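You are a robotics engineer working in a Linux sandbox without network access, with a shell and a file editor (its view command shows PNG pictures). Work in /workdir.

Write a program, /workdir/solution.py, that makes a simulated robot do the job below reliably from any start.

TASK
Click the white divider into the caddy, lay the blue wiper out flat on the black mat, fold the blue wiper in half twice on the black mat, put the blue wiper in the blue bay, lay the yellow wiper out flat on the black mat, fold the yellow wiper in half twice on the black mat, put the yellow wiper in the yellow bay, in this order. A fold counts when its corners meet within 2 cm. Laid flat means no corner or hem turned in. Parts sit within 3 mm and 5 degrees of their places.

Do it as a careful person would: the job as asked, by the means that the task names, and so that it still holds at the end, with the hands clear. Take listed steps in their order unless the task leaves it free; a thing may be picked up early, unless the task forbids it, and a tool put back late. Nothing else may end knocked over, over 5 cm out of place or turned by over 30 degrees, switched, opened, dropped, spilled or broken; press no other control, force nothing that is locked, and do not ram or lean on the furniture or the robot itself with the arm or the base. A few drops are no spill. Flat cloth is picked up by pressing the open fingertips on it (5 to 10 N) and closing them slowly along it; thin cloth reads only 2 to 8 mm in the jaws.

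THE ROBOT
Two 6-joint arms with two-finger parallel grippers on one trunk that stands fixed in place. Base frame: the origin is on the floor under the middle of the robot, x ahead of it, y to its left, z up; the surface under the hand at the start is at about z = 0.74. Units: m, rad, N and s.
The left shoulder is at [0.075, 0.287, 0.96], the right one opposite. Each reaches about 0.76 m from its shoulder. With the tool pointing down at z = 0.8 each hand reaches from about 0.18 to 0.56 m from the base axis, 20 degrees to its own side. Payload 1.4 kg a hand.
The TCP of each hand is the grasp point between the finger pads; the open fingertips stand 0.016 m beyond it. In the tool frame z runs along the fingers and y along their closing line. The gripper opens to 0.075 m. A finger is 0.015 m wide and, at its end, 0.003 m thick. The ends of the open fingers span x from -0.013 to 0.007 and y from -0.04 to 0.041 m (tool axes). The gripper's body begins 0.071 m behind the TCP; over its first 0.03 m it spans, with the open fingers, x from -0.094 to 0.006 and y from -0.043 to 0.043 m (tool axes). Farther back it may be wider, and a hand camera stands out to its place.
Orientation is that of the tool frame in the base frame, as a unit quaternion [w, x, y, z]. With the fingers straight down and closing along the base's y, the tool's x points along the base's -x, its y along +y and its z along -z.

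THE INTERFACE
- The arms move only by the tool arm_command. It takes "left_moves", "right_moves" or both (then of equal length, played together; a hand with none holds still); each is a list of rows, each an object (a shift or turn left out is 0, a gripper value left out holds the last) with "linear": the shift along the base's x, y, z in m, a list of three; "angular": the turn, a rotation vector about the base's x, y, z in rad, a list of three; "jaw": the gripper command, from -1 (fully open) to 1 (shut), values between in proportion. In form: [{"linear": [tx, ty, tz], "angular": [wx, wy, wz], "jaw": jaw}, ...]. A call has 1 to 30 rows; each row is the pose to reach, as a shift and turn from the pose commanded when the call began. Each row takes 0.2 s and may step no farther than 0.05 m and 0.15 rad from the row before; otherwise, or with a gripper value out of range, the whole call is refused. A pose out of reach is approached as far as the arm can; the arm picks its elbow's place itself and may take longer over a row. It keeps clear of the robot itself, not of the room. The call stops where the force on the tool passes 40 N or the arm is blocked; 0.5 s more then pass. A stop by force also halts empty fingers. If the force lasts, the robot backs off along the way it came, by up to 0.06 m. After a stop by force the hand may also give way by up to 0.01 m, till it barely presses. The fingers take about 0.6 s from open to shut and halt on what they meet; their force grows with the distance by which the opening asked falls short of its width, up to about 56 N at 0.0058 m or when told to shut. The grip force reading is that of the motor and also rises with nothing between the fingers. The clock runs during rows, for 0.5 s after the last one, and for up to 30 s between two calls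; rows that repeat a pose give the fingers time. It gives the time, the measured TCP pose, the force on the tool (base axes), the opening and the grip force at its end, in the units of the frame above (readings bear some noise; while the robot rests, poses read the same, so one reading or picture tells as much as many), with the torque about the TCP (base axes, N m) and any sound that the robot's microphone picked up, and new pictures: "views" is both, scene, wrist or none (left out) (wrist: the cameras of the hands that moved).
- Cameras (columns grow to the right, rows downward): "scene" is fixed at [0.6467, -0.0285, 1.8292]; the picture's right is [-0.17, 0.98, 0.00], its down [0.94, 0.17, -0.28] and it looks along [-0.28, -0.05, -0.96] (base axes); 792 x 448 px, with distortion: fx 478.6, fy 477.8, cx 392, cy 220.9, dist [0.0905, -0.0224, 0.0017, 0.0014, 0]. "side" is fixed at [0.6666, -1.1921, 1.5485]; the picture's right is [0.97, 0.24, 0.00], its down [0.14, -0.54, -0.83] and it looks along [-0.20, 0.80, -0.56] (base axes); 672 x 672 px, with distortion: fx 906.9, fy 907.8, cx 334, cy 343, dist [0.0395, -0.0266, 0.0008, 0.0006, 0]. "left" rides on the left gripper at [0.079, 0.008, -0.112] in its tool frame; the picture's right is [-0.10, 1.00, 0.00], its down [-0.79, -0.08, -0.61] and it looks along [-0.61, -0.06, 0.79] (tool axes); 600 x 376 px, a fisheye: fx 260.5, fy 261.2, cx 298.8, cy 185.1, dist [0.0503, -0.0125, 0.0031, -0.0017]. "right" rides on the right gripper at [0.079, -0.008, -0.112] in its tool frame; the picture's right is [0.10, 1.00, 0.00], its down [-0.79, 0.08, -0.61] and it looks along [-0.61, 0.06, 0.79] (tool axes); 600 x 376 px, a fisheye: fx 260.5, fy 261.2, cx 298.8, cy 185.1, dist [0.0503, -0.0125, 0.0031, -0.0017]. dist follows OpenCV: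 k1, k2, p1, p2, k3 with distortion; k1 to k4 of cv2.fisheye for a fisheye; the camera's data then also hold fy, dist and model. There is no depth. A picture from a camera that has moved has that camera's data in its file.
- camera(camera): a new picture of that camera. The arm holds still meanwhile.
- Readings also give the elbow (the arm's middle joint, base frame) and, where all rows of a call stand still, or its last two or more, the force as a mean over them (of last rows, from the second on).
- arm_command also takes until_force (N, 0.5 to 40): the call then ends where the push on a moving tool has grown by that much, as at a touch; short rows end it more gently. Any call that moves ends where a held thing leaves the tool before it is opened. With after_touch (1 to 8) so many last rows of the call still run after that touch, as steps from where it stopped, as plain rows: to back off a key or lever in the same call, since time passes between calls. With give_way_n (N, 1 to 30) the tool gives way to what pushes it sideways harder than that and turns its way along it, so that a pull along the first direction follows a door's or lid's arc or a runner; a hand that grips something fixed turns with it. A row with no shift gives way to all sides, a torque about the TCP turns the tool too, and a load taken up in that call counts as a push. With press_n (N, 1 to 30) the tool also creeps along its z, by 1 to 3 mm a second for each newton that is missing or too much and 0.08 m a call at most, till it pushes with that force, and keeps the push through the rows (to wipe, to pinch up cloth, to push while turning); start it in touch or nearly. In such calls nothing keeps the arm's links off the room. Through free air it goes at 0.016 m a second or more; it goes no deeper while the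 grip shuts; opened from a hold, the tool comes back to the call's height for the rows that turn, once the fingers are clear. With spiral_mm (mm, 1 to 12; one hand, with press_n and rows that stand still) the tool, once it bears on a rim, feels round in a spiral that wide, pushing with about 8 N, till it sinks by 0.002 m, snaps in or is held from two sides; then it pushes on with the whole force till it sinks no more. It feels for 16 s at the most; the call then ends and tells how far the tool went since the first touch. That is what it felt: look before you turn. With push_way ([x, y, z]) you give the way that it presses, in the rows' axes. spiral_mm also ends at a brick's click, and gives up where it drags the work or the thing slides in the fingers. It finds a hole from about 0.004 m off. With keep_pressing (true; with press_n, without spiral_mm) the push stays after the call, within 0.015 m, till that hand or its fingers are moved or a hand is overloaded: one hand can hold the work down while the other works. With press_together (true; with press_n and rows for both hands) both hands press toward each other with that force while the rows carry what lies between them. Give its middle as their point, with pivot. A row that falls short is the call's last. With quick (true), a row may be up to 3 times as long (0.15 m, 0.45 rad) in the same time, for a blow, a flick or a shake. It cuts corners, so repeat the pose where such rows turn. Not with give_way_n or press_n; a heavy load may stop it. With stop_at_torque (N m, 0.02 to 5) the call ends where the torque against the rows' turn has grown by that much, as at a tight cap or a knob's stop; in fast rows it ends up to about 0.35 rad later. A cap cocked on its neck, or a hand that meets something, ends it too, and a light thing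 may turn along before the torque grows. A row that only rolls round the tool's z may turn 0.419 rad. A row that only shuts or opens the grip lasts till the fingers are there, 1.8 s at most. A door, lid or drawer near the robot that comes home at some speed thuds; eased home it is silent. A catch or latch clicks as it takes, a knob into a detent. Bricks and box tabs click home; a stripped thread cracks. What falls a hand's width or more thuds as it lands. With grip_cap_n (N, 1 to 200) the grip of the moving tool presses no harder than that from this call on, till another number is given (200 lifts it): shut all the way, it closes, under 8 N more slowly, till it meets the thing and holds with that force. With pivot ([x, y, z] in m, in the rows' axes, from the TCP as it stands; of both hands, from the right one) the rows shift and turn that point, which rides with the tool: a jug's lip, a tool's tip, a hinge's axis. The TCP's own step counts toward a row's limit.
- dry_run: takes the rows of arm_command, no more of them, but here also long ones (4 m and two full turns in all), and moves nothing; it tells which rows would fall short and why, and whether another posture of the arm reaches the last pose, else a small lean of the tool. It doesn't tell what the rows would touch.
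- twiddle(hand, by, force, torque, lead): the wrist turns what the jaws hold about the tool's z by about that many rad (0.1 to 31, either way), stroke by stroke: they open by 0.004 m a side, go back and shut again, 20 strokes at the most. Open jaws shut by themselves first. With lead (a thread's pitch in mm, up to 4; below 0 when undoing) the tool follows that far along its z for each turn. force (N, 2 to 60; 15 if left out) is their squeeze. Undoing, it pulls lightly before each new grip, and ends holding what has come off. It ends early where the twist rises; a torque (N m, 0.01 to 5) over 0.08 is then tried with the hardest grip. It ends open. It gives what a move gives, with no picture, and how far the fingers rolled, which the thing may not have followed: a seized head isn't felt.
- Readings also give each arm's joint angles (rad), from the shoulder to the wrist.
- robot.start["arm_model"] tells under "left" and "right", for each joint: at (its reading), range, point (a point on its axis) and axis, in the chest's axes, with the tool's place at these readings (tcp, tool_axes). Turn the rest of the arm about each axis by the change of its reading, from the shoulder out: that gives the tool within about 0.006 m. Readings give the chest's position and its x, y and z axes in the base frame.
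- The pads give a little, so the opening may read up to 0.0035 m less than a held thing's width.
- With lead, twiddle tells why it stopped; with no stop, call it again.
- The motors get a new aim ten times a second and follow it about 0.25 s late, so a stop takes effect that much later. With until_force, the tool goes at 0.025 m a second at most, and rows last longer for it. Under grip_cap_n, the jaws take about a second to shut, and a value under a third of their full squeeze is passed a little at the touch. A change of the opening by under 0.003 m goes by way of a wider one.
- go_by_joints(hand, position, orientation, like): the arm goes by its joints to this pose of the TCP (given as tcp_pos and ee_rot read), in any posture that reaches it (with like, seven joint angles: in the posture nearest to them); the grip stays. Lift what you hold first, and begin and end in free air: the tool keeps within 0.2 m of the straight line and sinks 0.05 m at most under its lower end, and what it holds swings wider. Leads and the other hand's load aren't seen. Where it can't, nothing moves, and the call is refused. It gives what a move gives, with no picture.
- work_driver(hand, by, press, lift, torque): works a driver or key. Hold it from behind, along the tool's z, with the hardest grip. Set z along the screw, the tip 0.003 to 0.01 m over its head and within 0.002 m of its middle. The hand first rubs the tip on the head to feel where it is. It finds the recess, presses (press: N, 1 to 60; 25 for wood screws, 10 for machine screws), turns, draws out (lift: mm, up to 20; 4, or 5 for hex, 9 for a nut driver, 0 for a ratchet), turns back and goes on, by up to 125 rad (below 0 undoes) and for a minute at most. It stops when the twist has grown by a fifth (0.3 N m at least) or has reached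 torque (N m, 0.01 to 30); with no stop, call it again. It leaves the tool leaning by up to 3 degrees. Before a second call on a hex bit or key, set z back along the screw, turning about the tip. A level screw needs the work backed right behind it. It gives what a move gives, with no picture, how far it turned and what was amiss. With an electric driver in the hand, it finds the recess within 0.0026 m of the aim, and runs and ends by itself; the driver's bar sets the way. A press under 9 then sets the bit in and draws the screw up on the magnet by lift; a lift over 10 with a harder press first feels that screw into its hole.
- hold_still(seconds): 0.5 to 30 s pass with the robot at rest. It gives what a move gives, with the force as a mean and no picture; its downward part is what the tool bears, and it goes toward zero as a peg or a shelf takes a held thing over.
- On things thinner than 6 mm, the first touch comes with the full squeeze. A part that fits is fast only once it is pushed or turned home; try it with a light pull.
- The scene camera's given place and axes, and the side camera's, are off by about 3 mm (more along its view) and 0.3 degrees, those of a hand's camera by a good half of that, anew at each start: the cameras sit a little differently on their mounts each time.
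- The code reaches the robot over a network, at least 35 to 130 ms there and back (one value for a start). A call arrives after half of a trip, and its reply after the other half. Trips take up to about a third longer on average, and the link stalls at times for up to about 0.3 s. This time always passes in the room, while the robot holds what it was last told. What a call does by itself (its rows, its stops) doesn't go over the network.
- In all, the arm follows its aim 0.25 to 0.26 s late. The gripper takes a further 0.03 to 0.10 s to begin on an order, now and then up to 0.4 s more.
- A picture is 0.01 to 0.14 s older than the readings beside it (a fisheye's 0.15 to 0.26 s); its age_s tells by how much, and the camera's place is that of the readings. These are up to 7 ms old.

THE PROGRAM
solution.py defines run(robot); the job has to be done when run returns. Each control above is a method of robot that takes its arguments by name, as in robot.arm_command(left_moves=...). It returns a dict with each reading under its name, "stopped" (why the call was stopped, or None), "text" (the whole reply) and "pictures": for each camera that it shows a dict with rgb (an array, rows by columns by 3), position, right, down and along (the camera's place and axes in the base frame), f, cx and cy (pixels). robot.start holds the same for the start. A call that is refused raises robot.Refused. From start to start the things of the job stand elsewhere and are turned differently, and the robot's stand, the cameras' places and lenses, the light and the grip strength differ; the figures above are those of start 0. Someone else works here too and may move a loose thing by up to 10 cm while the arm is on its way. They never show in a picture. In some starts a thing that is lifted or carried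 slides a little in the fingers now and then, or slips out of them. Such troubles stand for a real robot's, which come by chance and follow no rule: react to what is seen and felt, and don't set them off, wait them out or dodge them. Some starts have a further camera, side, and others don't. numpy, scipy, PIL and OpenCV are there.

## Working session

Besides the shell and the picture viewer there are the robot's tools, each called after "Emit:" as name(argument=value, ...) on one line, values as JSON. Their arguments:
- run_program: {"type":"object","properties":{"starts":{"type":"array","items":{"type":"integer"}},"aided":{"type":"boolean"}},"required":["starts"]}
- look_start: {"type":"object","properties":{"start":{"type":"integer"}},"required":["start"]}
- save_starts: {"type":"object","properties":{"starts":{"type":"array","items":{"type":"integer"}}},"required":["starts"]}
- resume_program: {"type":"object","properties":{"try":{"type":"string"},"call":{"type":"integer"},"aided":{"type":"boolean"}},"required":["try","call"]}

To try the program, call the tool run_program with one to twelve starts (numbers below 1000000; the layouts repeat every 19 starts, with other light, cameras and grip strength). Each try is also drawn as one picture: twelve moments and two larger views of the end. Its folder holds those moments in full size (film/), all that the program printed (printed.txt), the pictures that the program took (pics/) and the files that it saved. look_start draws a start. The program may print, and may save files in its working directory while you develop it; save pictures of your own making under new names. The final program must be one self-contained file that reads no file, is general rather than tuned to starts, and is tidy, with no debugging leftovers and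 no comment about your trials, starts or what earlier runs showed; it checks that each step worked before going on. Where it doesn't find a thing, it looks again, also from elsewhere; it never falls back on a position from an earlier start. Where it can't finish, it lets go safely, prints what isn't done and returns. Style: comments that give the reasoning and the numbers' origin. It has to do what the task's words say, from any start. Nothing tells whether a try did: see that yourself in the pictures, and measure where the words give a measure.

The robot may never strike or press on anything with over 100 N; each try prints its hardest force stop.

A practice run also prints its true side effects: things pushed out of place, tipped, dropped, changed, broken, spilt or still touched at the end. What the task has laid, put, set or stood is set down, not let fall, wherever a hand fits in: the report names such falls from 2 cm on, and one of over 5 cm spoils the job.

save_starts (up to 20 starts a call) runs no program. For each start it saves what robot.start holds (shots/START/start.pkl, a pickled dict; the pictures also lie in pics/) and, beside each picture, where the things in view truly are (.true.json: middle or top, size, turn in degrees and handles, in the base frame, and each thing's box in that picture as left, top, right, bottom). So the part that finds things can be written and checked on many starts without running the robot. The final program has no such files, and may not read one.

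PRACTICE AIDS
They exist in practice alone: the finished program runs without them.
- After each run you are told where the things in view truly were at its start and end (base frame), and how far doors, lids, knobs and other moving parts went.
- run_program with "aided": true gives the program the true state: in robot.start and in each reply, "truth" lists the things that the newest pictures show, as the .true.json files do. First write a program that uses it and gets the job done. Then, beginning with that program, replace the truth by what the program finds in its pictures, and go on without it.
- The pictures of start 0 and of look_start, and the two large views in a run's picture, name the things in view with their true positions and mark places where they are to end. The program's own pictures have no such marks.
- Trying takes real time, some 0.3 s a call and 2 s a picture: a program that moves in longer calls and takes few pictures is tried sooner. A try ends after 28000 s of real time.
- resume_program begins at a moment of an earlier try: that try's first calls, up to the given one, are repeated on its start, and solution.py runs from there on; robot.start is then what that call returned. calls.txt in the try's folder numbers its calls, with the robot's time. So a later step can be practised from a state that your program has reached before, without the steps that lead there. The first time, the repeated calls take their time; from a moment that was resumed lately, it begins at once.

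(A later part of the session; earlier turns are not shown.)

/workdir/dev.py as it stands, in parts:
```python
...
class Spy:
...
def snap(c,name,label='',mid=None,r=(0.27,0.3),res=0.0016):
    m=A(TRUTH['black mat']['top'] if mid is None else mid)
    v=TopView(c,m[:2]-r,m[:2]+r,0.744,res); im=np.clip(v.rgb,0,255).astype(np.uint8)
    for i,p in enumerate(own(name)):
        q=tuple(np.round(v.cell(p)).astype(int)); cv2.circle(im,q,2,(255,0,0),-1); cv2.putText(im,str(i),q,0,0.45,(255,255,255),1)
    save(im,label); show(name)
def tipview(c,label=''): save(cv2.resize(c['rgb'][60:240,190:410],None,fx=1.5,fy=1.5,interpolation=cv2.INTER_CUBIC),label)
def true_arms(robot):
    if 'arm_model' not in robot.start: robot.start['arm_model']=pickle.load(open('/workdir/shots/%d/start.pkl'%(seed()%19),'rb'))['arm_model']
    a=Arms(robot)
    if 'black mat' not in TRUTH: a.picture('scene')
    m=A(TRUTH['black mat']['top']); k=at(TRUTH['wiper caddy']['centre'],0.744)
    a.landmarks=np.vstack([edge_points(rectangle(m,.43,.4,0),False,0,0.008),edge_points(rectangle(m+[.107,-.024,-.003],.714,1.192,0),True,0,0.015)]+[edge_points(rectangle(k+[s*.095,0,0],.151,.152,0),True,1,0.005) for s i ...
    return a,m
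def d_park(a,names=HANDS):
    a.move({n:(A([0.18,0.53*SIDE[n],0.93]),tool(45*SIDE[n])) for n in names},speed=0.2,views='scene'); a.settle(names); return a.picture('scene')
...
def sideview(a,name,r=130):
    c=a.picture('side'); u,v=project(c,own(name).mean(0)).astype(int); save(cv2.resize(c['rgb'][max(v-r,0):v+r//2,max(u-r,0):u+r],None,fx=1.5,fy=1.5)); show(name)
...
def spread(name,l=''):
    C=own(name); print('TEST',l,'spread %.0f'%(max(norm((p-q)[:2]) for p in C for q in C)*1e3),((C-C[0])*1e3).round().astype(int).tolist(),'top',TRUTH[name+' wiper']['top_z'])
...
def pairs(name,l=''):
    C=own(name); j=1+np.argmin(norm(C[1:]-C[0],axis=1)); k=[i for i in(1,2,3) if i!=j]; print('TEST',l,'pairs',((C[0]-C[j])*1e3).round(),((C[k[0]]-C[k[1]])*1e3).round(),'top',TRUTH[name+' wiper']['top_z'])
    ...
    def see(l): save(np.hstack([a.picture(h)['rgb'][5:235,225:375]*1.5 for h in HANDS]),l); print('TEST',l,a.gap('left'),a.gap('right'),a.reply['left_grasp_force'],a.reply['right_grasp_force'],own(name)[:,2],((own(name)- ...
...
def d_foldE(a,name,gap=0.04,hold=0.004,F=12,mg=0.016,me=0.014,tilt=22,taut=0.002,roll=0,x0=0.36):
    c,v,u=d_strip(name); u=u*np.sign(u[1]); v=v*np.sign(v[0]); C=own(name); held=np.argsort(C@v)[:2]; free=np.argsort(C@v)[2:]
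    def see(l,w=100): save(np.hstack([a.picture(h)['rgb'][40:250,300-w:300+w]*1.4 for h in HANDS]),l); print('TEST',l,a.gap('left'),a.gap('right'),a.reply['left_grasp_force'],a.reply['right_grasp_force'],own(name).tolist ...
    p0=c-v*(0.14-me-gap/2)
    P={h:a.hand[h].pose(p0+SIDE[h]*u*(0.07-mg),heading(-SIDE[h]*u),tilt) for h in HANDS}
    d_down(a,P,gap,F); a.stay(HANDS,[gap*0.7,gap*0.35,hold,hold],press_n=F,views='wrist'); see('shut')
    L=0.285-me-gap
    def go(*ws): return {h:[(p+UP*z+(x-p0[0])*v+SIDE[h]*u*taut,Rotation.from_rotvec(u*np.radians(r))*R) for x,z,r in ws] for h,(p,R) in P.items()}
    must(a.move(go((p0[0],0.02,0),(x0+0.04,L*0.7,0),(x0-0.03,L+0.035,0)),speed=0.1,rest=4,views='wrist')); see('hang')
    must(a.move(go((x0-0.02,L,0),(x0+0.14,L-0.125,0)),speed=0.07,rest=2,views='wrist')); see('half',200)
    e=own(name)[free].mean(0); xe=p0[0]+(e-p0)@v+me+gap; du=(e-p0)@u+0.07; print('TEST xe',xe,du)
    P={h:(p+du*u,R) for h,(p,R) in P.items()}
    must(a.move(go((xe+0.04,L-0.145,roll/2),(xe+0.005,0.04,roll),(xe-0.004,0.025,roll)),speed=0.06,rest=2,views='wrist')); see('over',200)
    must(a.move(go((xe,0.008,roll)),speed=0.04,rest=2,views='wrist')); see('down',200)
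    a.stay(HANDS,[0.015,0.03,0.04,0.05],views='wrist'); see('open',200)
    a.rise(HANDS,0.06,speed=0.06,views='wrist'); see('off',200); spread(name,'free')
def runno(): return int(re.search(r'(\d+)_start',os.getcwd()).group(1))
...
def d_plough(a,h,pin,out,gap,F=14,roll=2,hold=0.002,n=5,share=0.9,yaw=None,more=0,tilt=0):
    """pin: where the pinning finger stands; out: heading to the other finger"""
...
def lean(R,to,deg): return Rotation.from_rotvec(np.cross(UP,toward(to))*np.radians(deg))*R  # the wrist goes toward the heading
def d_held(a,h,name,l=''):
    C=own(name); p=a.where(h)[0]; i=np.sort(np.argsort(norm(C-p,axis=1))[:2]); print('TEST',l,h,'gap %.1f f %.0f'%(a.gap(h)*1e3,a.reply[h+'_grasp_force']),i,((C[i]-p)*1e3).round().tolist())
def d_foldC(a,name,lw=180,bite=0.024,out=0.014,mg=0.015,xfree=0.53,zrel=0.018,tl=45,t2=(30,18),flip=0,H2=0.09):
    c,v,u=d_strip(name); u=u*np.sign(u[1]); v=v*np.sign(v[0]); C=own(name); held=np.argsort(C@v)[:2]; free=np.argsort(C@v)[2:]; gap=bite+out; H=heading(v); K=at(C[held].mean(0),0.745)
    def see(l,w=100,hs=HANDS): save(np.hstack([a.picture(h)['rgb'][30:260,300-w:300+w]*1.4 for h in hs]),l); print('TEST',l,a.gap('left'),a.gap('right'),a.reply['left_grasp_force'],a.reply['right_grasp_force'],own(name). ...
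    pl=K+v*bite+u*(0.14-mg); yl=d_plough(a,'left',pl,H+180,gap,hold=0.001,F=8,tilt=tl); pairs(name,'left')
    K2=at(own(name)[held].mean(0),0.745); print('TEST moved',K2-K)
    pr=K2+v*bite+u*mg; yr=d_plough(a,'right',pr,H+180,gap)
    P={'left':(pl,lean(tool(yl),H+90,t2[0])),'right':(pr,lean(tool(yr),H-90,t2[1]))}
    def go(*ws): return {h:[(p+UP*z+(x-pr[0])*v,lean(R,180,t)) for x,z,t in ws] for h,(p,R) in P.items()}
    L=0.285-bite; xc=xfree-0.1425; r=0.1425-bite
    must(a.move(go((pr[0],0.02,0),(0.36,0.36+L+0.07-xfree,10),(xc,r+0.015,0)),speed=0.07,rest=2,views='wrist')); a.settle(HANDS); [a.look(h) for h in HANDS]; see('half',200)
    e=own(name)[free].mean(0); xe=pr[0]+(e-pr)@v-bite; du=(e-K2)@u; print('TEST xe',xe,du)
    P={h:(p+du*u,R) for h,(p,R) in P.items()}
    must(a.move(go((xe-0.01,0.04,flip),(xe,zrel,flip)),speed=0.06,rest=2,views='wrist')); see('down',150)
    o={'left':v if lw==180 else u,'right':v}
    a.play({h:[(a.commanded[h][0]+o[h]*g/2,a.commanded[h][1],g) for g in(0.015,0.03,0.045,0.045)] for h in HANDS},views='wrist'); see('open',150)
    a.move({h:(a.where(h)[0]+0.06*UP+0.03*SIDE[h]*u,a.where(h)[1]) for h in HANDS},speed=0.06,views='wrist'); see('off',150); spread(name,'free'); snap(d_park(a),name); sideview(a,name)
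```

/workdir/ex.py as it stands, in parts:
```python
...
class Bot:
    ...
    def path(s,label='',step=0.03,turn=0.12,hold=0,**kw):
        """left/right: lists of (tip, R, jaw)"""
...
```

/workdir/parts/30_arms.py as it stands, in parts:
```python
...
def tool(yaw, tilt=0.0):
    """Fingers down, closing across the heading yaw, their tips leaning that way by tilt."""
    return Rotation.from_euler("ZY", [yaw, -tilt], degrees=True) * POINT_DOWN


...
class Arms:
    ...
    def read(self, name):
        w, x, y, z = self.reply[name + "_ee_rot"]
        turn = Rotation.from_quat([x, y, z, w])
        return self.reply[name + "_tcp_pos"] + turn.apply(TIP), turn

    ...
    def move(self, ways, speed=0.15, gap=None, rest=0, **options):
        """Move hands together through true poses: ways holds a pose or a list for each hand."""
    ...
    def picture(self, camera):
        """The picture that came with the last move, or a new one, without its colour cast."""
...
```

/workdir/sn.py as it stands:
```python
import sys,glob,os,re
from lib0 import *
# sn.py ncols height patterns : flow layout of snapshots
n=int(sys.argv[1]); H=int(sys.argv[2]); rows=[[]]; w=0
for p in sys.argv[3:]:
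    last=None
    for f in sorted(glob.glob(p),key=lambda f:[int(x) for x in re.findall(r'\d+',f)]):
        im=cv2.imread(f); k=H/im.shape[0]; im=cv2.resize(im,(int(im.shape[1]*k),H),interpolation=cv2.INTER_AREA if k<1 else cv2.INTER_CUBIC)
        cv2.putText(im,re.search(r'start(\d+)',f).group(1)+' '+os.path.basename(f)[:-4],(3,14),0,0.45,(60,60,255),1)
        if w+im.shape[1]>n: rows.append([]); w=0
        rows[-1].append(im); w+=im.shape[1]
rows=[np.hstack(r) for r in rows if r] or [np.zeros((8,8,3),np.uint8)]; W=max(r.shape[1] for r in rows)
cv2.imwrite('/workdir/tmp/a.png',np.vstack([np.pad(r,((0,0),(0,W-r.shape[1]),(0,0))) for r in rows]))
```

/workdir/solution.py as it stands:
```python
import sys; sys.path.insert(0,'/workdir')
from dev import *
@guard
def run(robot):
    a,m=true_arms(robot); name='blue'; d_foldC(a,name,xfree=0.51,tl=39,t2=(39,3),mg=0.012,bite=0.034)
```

Emit:
resume_program(try="039_start2", call=74, aided=true)

```text
start 2: the program ran to its end; ended at 219 s after 6 calls; force stops 0; side effects: wiper blue is still touched; picture: runs/047_start2/film.png
truly, at the start (base frame, m): white divider middle [0.424, -0.333, 0.771], turned 2.0 degrees; blue wiper middle [0.321, 0.248, 0.762], its own corners [[0.276, 0.338, 0.741], [0.282, 0.236, 0.741], [0.331, 0.142, 0.741], [0.39, 0.315, 0.743]], 30% lying open; black mat top [0.47, -0.09, 0.743], turned -90.0 degrees; blue bay top [0.356, -0.46, 0.744], turned -90.0 degrees; yellow wiper middle [0.576, 0.195, 0.758], its own corners [[0.566, 0.26, 0.741], [0.625, 0.181, 0.741], [0.621, 0.081, 0.744], [0.458, 0.233, 0.741]], 33% lying open; yellow bay top [0.544, -0.46, 0.744], turned -90.0 degrees; wiper caddy middle [0.45, -0.46, 0.758], turned -90.0 degrees
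truly, at the end (base frame, m): white divider middle [0.424, -0.333, 0.771], turned 2.0 degrees; blue wiper middle [0.467, -0.076, 0.746], its own corners [[0.615, -0.131, 0.744], [0.33, -0.148, 0.744], [0.329, -0.147, 0.748], [0.61, -0.133, 0.746]], 48% lying open; black mat top [0.47, -0.09, 0.743], turned -90.0 degrees; blue bay top [0.356, -0.46, 0.744], turned -90.0 degrees; yellow wiper middle [0.576, 0.195, 0.758], its own corners [[0.566, 0.26, 0.741], [0.625, 0.181, 0.741], [0.621, 0.081, 0.744], [0.458, 0.233, 0.741]], 33% lying open; yellow bay top [0.544, -0.46, 0.744], turned -90.0 degrees; wiper caddy middle [0.45, -0.46, 0.758], turned -90.0 degrees
EXC
```

```bash
/workdir/lg '047' 230 'TEST|>>|Error|line '
```

```text
14:35:04
TEST left pairs [ 5.  2. -2.] [ 1. -1. -4.] top 0.766
TEST moved [-0.0035  0.      0.    ]
      >> right hand out of reach, approached as far as the arm can: row 3 (row 3: the arm would meet the other arm; short by 0.012 m and 0.017 rad)
  File "/workdir/dev.py", line 36, in g
  File "solution.py", line 5, in run
  File "/workdir/dev.py", line 218, in d_foldC
  File "/workdir/dev.py", line 206, in d_plough
  File "/workdir/dev.py", line 88, in must
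80 219.3 s arm_command
```

View /workdir/tmp/a.png

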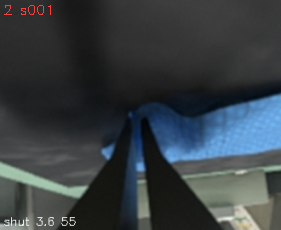

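```bash
cd /workdir; python3 - <<'E'
s=open('dev.py').read()
i=s.index("    pl=K+v*bite+u*(0.14-mg); yl"); j=s.index("    P={'left':(pl,lean(tool(yl),H+90,t2")
s=s[:i]+"""    K2=K; pr=K+v*bite+u*0.016; yr=d_plough(a,'right',pr,H+180,gap)
    a.move({'right':(pr+0.003*UP,lean(tool(yr),H-90,t2[1]))},views='wrist'); pairs(name,'right'); d_held(a,'right',name)
    pl=K+v*bite+u*(0.14-mg); yl=d_plough(a,'left',pl,H+180,gap,hold=0.001,F=8,tilt=tl); pairs(name,'left')
"""+s[j:]
open('dev.py','w').write(s)
E
sed -i 's/t2=(39,3),mg=0.012/t2=(39,14),mg=0.015/' solution.py
```

```text
(no output)
```

Emit:
resume_program(try="039_start2", call=74, aided=true)

```text
start 2: the program ran to its end; ended at 242 s after 17 calls; force stops 0; side effects: none; picture: runs/048_start2/film.png
truly, at the start (base frame, m): white divider middle [0.424, -0.333, 0.771], turned 2.0 degrees; blue wiper middle [0.321, 0.248, 0.762], its own corners [[0.276, 0.338, 0.741], [0.282, 0.236, 0.741], [0.331, 0.142, 0.741], [0.39, 0.315, 0.743]], 30% lying open; black mat top [0.47, -0.09, 0.743], turned -90.0 degrees; blue bay top [0.356, -0.46, 0.744], turned -90.0 degrees; yellow wiper middle [0.576, 0.195, 0.758], its own corners [[0.566, 0.26, 0.741], [0.625, 0.181, 0.741], [0.621, 0.081, 0.744], [0.458, 0.233, 0.741]], 33% lying open; yellow bay top [0.544, -0.46, 0.744], turned -90.0 degrees; wiper caddy middle [0.45, -0.46, 0.758], turned -90.0 degrees
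truly, at the end (base frame, m): white divider middle [0.424, -0.333, 0.771], turned 2.0 degrees; blue wiper middle [0.458, -0.077, 0.748], its own corners [[0.531, -0.144, 0.744], [0.505, -0.147, 0.753], [0.52, -0.144, 0.763], [0.526, -0.146, 0.747]], 26% lying open; black mat top [0.47, -0.09, 0.743], turned -90.0 degrees; blue bay top [0.356, -0.46, 0.744], turned -90.0 degrees; yellow wiper middle [0.576, 0.195, 0.758], its own corners [[0.566, 0.26, 0.741], [0.625, 0.181, 0.741], [0.621, 0.081, 0.744], [0.458, 0.233, 0.741]], 33% lying open; yellow bay top [0.544, -0.46, 0.744], turned -90.0 degrees; wiper caddy middle [0.45, -0.46, 0.758], turned -90.0 degrees; folded blue t-shirt middle [0.452, 0.801, 0.769], turned -89.0 degrees; folded blue t-shirt middle [0.46, 0.792, 0.749], turned -91.0 degrees
```

```bash
/workdir/lg '048' 230 'TEST|>>|Error|line '
```

```text
14:39:24
TEST right pairs [ 4.  3. -2.] [ -1. -11.  -9.] top 0.77
TEST  right gap 3.4 f 12 [1 2] [[-3.0, -15.0, 3.0], [-2.0, -4.0, 12.0]]
TEST left pairs [ 4.  2. -2.] [ -1. -11.  -9.] top 0.77
TEST half 0.0017 0.0033 13.7 11.0 [[0.531, -0.144, 0.744], [0.372, -0.143, 0.863], [0.372, -0.132, 0.873], [0.526, -0.146, 0.746]]
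TEST xe 0.4936808978361288 -0.005506563331126816
TEST down 0.0016 0.0033 13.7 11.5 [[0.531, -0.144, 0.744], [0.49, -0.15, 0.758], [0.49, -0.139, 0.769], [0.526, -0.146, 0.746]]
TEST open 0.0444 0.0452 0.0 0.0 [[0.531, -0.144, 0.744], [0.503, -0.147, 0.758], [0.512, -0.142, 0.762], [0.527, -0.146, 0.747]]
TEST off 0.0444 0.0452 0.0 0.1 [[0.531, -0.144, 0.744], [0.505, -0.147, 0.753], [0.52, -0.144, 0.763], [0.526, -0.146, 0.747]]
TEST free spread 26 [[0, 0, 0], [-26, -3, 9], [-11, 0, 19], [-5, -2, 3]] top 0.769
91 242.0 s camera
```

View /workdir/tmp/a.png

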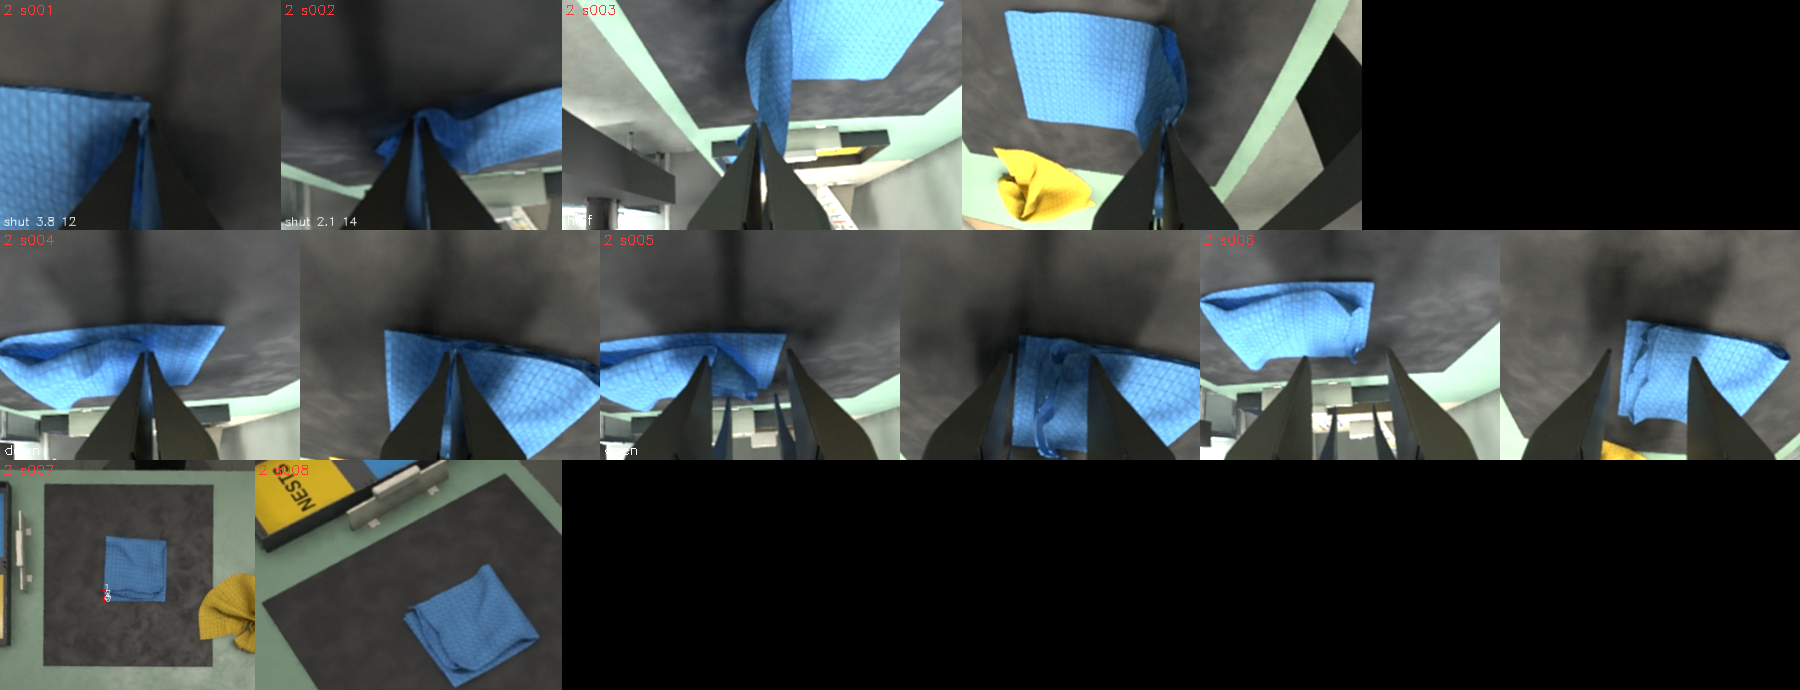

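```bash
cd /workdir; python3 - <<'E'
s=open('dev.py').read()
s=s.replace("flip=0,H2=0.09):","flip=0,hold=0.002,over=0.012,F=14):").replace("yr=d_plough(a,'right',pr,H+180,gap)","yr=d_plough(a,'right',pr,H+180,gap,hold=hold,F=F)").replace("(e-pr)@v-bite; du","(e-pr)@v-bite+over; du")
s=s.replace("see('half',200)\n    e=","see('half',200,['right'])\n    e=").replace("see('down',150)","see('down',150,['right'])").replace("see('open',150)","tipview(a.picture('right'),'open')").replace("see('off',150); spread(name,'free'); snap(d_park(a),name); sideview(a,name)","tipview(a.picture('right'),'off'); spread(name,'free'); d_park(a); sideview(a,name)")
open('dev.py','w').write(s)
E
cat > solution.py <<'E'
import sys; sys.path.insert(0,'/workdir')
from dev import *
@guard
def run(robot):
    a,m=true_arms(robot); name='blue'; d_foldC(a,name,xfree=0.5,tl=39,t2=(39,14),mg=0.015,**{49:dict(bite=0.034,hold=0.005),50:dict(bite=0.03,hold=0.004),51:dict(bite=0.04,hold=0.005)}[runno()])
E
```

```text
(no output)
```

Emit:
resume_program(try="039_start2", call=74, aided=true)

```text
start 2: the program ran to its end; ended at 242 s after 16 calls; force stops 0; side effects: none; picture: runs/049_start2/film.png
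truly, at the start (base frame, m): white divider middle [0.424, -0.333, 0.771], turned 2.0 degrees; blue wiper middle [0.321, 0.248, 0.762], its own corners [[0.276, 0.338, 0.741], [0.282, 0.236, 0.741], [0.331, 0.142, 0.741], [0.39, 0.315, 0.743]], 30% lying open; black mat top [0.47, -0.09, 0.743], turned -90.0 degrees; blue bay top [0.356, -0.46, 0.744], turned -90.0 degrees; yellow wiper middle [0.576, 0.195, 0.758], its own corners [[0.566, 0.26, 0.741], [0.625, 0.181, 0.741], [0.621, 0.081, 0.744], [0.458, 0.233, 0.741]], 33% lying open; yellow bay top [0.544, -0.46, 0.744], turned -90.0 degrees; wiper caddy middle [0.45, -0.46, 0.758], turned -90.0 degrees
truly, at the end (base frame, m): white divider middle [0.424, -0.333, 0.771], turned 2.0 degrees; blue wiper middle [0.446, -0.061, 0.748], its own corners [[0.507, -0.127, 0.744], [0.502, -0.137, 0.749], [0.517, -0.132, 0.75], [0.503, -0.129, 0.746]], 27% lying open; black mat top [0.47, -0.09, 0.743], turned -90.0 degrees; blue bay top [0.356, -0.46, 0.744], turned -90.0 degrees; yellow wiper middle [0.576, 0.195, 0.758], its own corners [[0.566, 0.26, 0.741], [0.625, 0.181, 0.741], [0.621, 0.081, 0.744], [0.458, 0.233, 0.741]], 33% lying open; yellow bay top [0.544, -0.46, 0.744], turned -90.0 degrees; wiper caddy middle [0.45, -0.46, 0.758], turned -90.0 degrees; folded blue t-shirt middle [0.452, 0.801, 0.769], turned -89.0 degrees; folded blue t-shirt middle [0.46, 0.792, 0.749], turned -91.0 degrees
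```

Emit:
resume_program(try="039_start2", call=74, aided=true)

```text
start 2: the program ran to its end; ended at 243 s after 16 calls; force stops 0; side effects: none; picture: runs/050_start2/film.png
truly, at the start (base frame, m): white divider middle [0.424, -0.333, 0.771], turned 2.0 degrees; blue wiper middle [0.321, 0.248, 0.762], its own corners [[0.276, 0.338, 0.741], [0.282, 0.236, 0.741], [0.331, 0.142, 0.741], [0.39, 0.315, 0.743]], 30% lying open; black mat top [0.47, -0.09, 0.743], turned -90.0 degrees; blue bay top [0.356, -0.46, 0.744], turned -90.0 degrees; yellow wiper middle [0.576, 0.195, 0.758], its own corners [[0.566, 0.26, 0.741], [0.625, 0.181, 0.741], [0.621, 0.081, 0.744], [0.458, 0.233, 0.741]], 33% lying open; yellow bay top [0.544, -0.46, 0.744], turned -90.0 degrees; wiper caddy middle [0.45, -0.46, 0.758], turned -90.0 degrees
truly, at the end (base frame, m): white divider middle [0.424, -0.333, 0.771], turned 2.0 degrees; blue wiper middle [0.442, -0.082, 0.749], its own corners [[0.505, -0.151, 0.744], [0.49, -0.154, 0.752], [0.513, -0.157, 0.755], [0.501, -0.153, 0.746]], 27% lying open; black mat top [0.47, -0.09, 0.743], turned -90.0 degrees; blue bay top [0.356, -0.46, 0.744], turned -90.0 degrees; yellow wiper middle [0.576, 0.195, 0.758], its own corners [[0.566, 0.26, 0.741], [0.625, 0.181, 0.741], [0.621, 0.081, 0.744], [0.458, 0.233, 0.741]], 33% lying open; yellow bay top [0.544, -0.46, 0.744], turned -90.0 degrees; wiper caddy middle [0.45, -0.46, 0.758], turned -90.0 degrees; folded blue t-shirt middle [0.452, 0.801, 0.769], turned -89.0 degrees; folded blue t-shirt middle [0.46, 0.792, 0.749], turned -91.0 degrees
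```

Emit:
resume_program(try="039_start2", call=74, aided=true)

```text
start 2: the program ran to its end; ended at 226 s after 10 calls; force stops 0; side effects: wiper blue is still touched; picture: runs/051_start2/film.png
truly, at the start (base frame, m): white divider middle [0.424, -0.333, 0.771], turned 2.0 degrees; blue wiper middle [0.321, 0.248, 0.762], its own corners [[0.276, 0.338, 0.741], [0.282, 0.236, 0.741], [0.331, 0.142, 0.741], [0.39, 0.315, 0.743]], 30% lying open; black mat top [0.47, -0.09, 0.743], turned -90.0 degrees; blue bay top [0.356, -0.46, 0.744], turned -90.0 degrees; yellow wiper middle [0.576, 0.195, 0.758], its own corners [[0.566, 0.26, 0.741], [0.625, 0.181, 0.741], [0.621, 0.081, 0.744], [0.458, 0.233, 0.741]], 33% lying open; yellow bay top [0.544, -0.46, 0.744], turned -90.0 degrees; wiper caddy middle [0.45, -0.46, 0.758], turned -90.0 degrees
truly, at the end (base frame, m): white divider middle [0.424, -0.333, 0.771], turned 2.0 degrees; blue wiper middle [0.464, -0.078, 0.748], its own corners [[0.612, -0.129, 0.744], [0.369, -0.143, 0.758], [0.369, -0.145, 0.777], [0.606, -0.132, 0.746]], 47% lying open; black mat top [0.47, -0.09, 0.743], turned -90.0 degrees; blue bay top [0.356, -0.46, 0.744], turned -90.0 degrees; yellow wiper middle [0.576, 0.195, 0.758], its own corners [[0.566, 0.26, 0.741], [0.625, 0.181, 0.741], [0.621, 0.081, 0.744], [0.458, 0.233, 0.741]], 33% lying open; yellow bay top [0.544, -0.46, 0.744], turned -90.0 degrees; wiper caddy middle [0.45, -0.46, 0.758], turned -90.0 degrees
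EXC
```

```bash
cd /workdir; python3 sn.py 1950 210 'runs/049*/s*.png' 'runs/05[01]*/s*.png'; grep -hE 'TEST|>>|Error' runs/049*/log.txt runs/05[01]*/log.txt | grep -vE 'TEST (down|left)' | cut -c1-150
```

```text
      >> stopped in row 6 (right hand): the held thing left the tool; the commanded pose is now the measured one
TEST right pairs [ 5.  3. -2.] [ 1. -9. -8.] top 0.764
TEST  right gap 4.6 f 0 [1 2] [[-2.0, -13.0, 3.0], [-3.0, -4.0, 11.0]]
TEST half 0.003 0.0047 18.8 1.3 [[0.507, -0.128, 0.744], [0.359, -0.143, 0.871], [0.357, -0.133, 0.878], [0.502, -0.13, 0.746]]
TEST xe 0.48244316515540064 0.011581671798725686
TEST free spread 16 [[0, 0, 0], [-5, -10, 5], [10, -5, 6], [-4, -2, 2]] top 0.767
      >> stopped in row 6 (right hand): the held thing left the tool; the commanded pose is now the measured one
TEST right pairs [ 5.  3. -2.] [ -1.   2. -12.] top 0.763
TEST  right gap 4.0 f 3 [1 2] [[-3.0, -12.0, 2.0], [-2.0, -14.0, 14.0]]
TEST half 0.0016 0.0039 34.3 2.1 [[0.505, -0.151, 0.744], [0.356, -0.141, 0.874], [0.357, -0.144, 0.886], [0.5, -0.153, 0.746]]
TEST xe 0.48339037159327947 -0.011301827152113286
TEST free spread 23 [[0, 0, 0], [-15, -3, 8], [8, -6, 11], [-4, -2, 2]] top 0.775
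TEST right pairs [ 5.  3. -2.] [ -2.   1. -18.] top 0.767
TEST  right gap 6.8 f 15 [1 2] [[-4.0, -14.0, 1.0], [-2.0, -15.0, 19.0]]
      >> stopped in row 4 (right hand): the held thing left the tool; the commanded pose is now the measured one
```

View /workdir/tmp/a.png

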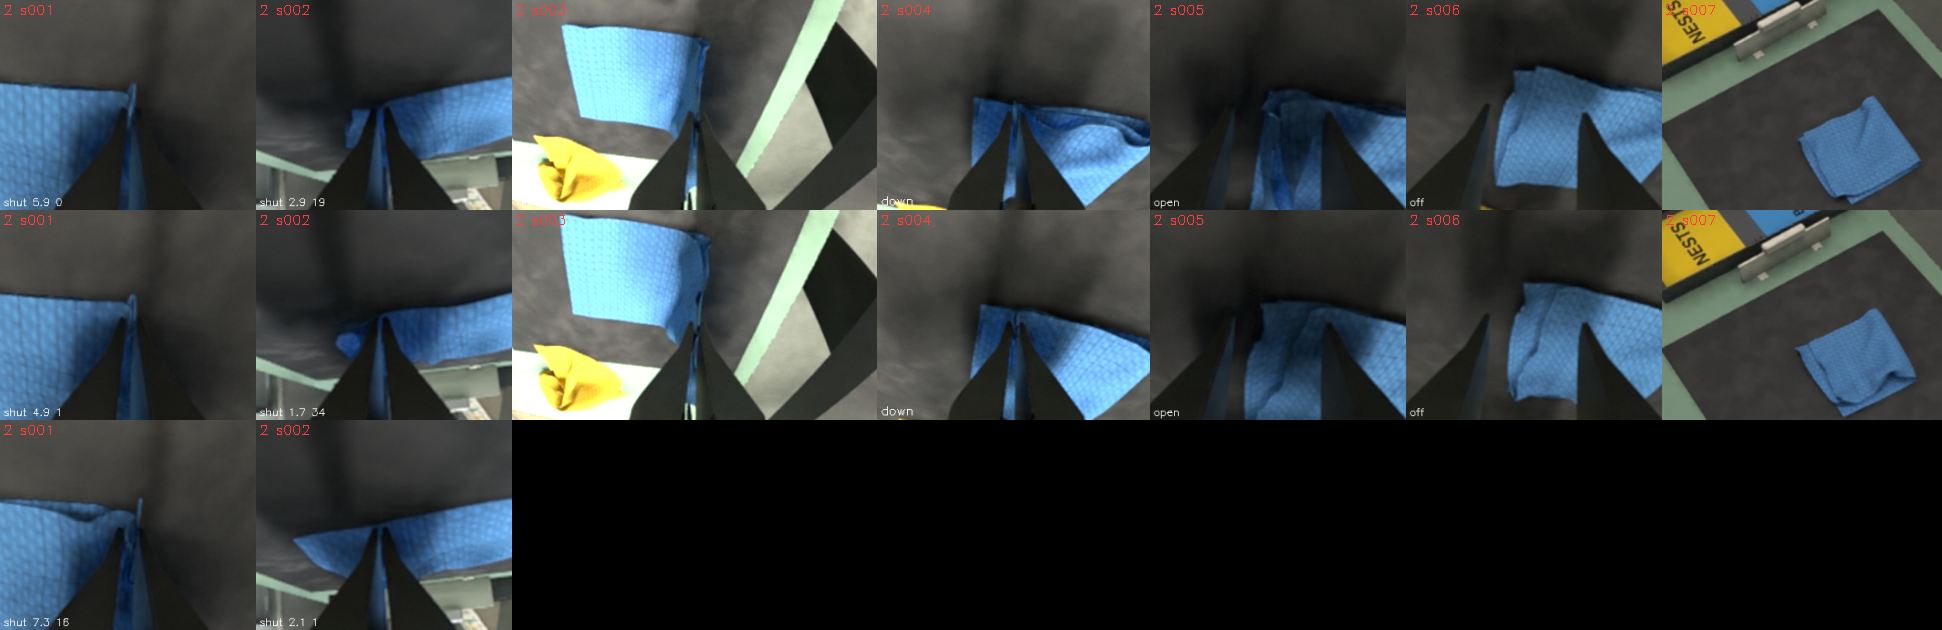

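```bash
cd /workdir; ls; ls parts; cat parts/10_geometry.py parts/20_landmarks.py
```

```text
__pycache__
dev.py
ex.py
lg
lib0.py
parts
pics
runs
shots
show.py
sn.py
solution.py
start0
t_col.py
t_err.py
t_loc.py
tmp
vis.py
10_geometry.py
20_landmarks.py
30_arms.py
import itertools

import cv2
import numpy as np
from scipy.spatial.transform import Rotation

# ----------------------------------------------------------------------------------------------
# Geometry and cameras. Lengths are in m; headings and tilts are in degrees.
# ----------------------------------------------------------------------------------------------

TABLE_Z = 0.74  # from the robot's description
UP = np.array([0.0, 0.0, 1.0])
norm = np.linalg.norm


class Trouble(Exception):
    """A step could not be done."""


def wrap(angle, period=360):
    return (angle + period / 2) % period - period / 2


def heading(v):
    return np.degrees(np.arctan2(v[1], v[0]))


def toward(angle):
    return np.array([np.cos(np.radians(angle)), np.sin(np.radians(angle)), 0.0])


def unit(v):
    return np.asarray(v, float) / (norm(v) + 1e-12)


def at(point, z):
    return np.array([point[0], point[1], z])


def mix(a, b, share):
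    return a + (b - a) * share


def rectangle(middle, length, width, angle):
    """Corners, anticlockwise, of a level rectangle whose length lies along the heading."""
    u, v = toward(angle) * length / 2, toward(angle + 90) * width / 2
    return middle + np.array([-u - v, u - v, u + v, v - u])


def depth_inside(polygon, points):
    """How far each point lies inside a convex anticlockwise polygon (below 0: outside)."""
    a = np.asarray(polygon)[:, :2]
    along = np.roll(a, -1, axis=0) - a
    inward = np.column_stack([-along[:, 1], along[:, 0]]) / norm(along, axis=1)[:, None]
    return (np.asarray(points)[..., :2] @ inward.T - (a * inward).sum(1)).min(-1)


def project(cam, points):
    """Pixels of points in the base frame, by OpenCV's two lens models."""
    d = np.asarray(points, float) - cam["position"]
    x, y, z = d @ cam["right"], d @ cam["down"], d @ cam["along"]
    k = cam.get("dist", np.zeros(5))
    if cam.get("model") == "fisheye":
        r = np.hypot(x, y) + 1e-12
        t = np.arctan2(r, z)
        t2 = t * t
        s = t * (1 + t2 * (k[0] + t2 * (k[1] + t2 * (k[2] + t2 * k[3])))) / r
        u, v = x * s, y * s
    else:
        a, b = x / z, y / z
        r2 = a * a + b * b
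        s = 1 + r2 * (k[0] + r2 * (k[1] + r2 * k[4]))
        u = a * s + 2 * k[2] * a * b + k[3] * (r2 + 2 * a * a)
        v = b * s + k[2] * (r2 + 2 * b * b) + 2 * k[3] * a * b
    return np.stack([cam["f"] * u + cam["cx"], cam.get("fy", cam["f"]) * v + cam["cy"]], -1)


def sample(image, pixels):
    pixels = pixels.astype(np.float32)
    return cv2.remap(image, pixels[..., 0], pixels[..., 1], cv2.INTER_LINEAR)


def displaced(cam, error, pivot):
    """The camera turned by the rotation vector error[:3] about pivot and shifted by error[3:]."""
    turn = Rotation.from_rotvec(error[:3]).as_matrix()
    axes = {name: turn @ cam[name] for name in ("right", "down", "along")}
    return dict(cam, position=pivot + turn @ (cam["position"] - pivot) + error[3:], **axes)


class TopView:
    """A picture redrawn on a level plane: rows run along the base's x, columns along its y."""

    def __init__(self, cam, low, high, z, pitch):
        self.low, self.z, self.pitch = np.asarray(low[:2], float), z, pitch
        x, y = np.meshgrid(np.arange(low[0], high[0], pitch), np.arange(low[1], high[1], pitch),
                           indexing="ij")
        self.points = np.stack([x, y, np.full_like(x, z)], -1)
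        pixels = project(cam, self.points)
        self.rgb = sample(cam["rgb"].astype(np.float32), pixels)
        self.seen = sample(cam["clear"].astype(np.float32), pixels) > 0.99
        self.seen &= (self.points - cam["position"]) @ cam["along"] > 0

    def place(self, cells):
        """Base-frame points of OpenCV (column, row) cells."""
        xy = self.low + np.reshape(cells, (-1, 2))[:, ::-1] * self.pitch
        return np.column_stack([xy, np.full(len(xy), self.z)])

    def cell(self, points):
        return ((np.asarray(points)[..., :2] - self.low) / self.pitch)[..., ::-1]


# ----------------------------------------------------------------------------------------------
# Straight edges as landmarks. The hand is truly some degrees and millimetres from where it is
# read, so its camera is located by the borders of the mat, the table top and the bay labels.
# ----------------------------------------------------------------------------------------------

GREEN_EDGE, LABEL_EDGE = 0, 1  # what lies on an edge's bright side


def greenish(rgb):
    """Where the table top shows. Ratios of channels stay the same in shade and in light."""
    log = np.log(rgb + 6)
    green = log[..., 1] - (log[..., 0] + log[..., 2]) / 2  # table about 0.2, grey things 0
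    return (green > 0.08) & (np.abs(log[..., 0] - log[..., 2] + 0.08) < 0.42)


def edge_points(polygon, bright_inside, kind, step):
    """Rows of (point, direction to the bright side, kind) round an anticlockwise polygon."""
    rows = []
    for a, b in zip(polygon, np.roll(polygon, -1, axis=0)):
        along = unit(b - a)
        bright = np.cross(UP, along) * (1 if bright_inside else -1)
        rows += [[*(a + along * s), *bright, kind]
                 for s in np.arange(step, norm(b - a) - step / 2, step)]
    return np.array(rows)


def edge_layers(cam):
    """Brightness, is table green, is strongly coloured, is not hidden."""
    rgb = cv2.GaussianBlur(cam["rgb"].astype(np.float32), (0, 0), 0.7)
    soft = cv2.GaussianBlur(rgb, (0, 0), 1.0)
    coloured = np.abs(np.log((soft[..., 0] + 6) / (soft[..., 2] + 6))) > 0.55
    return np.dstack([rgb[..., 1], greenish(soft), coloured, cam["clear"]]).astype(np.float32)


def match_edges(cam, layers, edges, reach):
    """Seek each edge point up to reach pixels across its edge: indices, pixels, normals."""
    points, bright = edges[:, :3], edges[:, 3:6]
    pixel = project(cam, points)
    along = project(cam, points + 0.001 * np.cross(bright, UP)) - pixel
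    normal = along[:, ::-1] * [-1, 1] / (norm(along, axis=1)[:, None] + 1e-12)
    per_mm = ((project(cam, points + 0.001 * bright) - pixel) * normal).sum(1)
    normal *= np.sign(per_mm)[:, None]
    shown = ((pixel > 3) & (pixel < np.array(layers.shape[1::-1]) - 4)).all(1)
    ahead = (points - cam["position"]) @ cam["along"] > 0.02
    index = np.flatnonzero(shown & ahead & (np.abs(per_mm) > 0.1))
    if not len(index):
        return index, pixel[index], normal[index]
    steps = np.arange(-reach - 4, reach + 4.01, 0.5)
    line = sample(layers, pixel[index, None] + steps[:, None] * normal[index, None])
    k = 7  # the two sides are read 3.5 pixels from the edge, outside the lens's blur
    steps, here, light, dark = steps[k:-k], line[:, k:-k], line[:, 2 * k:], line[:, :-2 * k]
    slope = line[:, k + 1:1 - k, 0] - line[:, k - 1:-1 - k, 0]
    good = (light[..., 3] > 0.99) & (dark[..., 3] > 0.99) & (dark[..., 1:3] < 0.5).all(-1)
    good &= light[..., 0] + 4 > 1.2 * (dark[..., 0] + 4)
    good &= (light[..., 1] > 0.5) == (edges[index, 6, None] == GREEN_EDGE)
    good[:, 1:-1] &= (slope[:, 1:-1] >= slope[:, :-2]) & (slope[:, 1:-1] > slope[:, 2:])
    good[:, [0, -1]] = False
    score = good * slope / (here[..., 0] + 10) * np.exp(-0.5 * (steps / reach) ** 2)
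    row = np.flatnonzero(score.max(1) > 0.03)
    peak, index = score.argmax(1)[row], index[row]
    a, b, c = (slope[row, peak + i] for i in (-1, 0, 1))
    offset = steps[peak] + 0.25 * (a - c) / (a - 2 * b + c - 1e-9)
    return index, pixel[index] + offset[:, None] * normal[index], normal[index]


def fit_edges(cam_of, layers, edges, guess, spread, reaches):
    """Robustly fit the parameters x of cam_of(x), narrowing the search from round to round.

    spread is the covariance of the guess. Gives x, the information that the picture alone
    holds about x, and the indices of the edge points that fit within a pixel.
    """
    x, prior = guess.copy(), np.linalg.inv(spread)
    for reach in reaches:
        index, pixel, normal = match_edges(cam_of(x), layers, edges, reach)
        if len(index) < 6:
            return guess, np.zeros_like(prior), index[:0]

        def miss(v):
            return ((project(cam_of(v), edges[index, :3]) - pixel) * normal).sum(1)

        now, step = miss(x), np.zeros(len(x))
        slope = np.column_stack([(miss(x + 1e-4 * e) - now) / 1e-4 for e in np.eye(len(x))])
        for scale in reach / np.array([2, 3, 5, 7, 7]):
            left = now + slope @ step
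            weight = 1 / (1 + (left / scale) ** 2) / (2 * scale) ** 2
            information = slope.T @ (slope * weight[:, None])
            step -= np.linalg.solve(information + prior,
                                    slope.T @ (weight * left) + prior @ (x + step - guess))
        x = x + step
    return x, information, index[np.abs(miss(x)) < 1]
```

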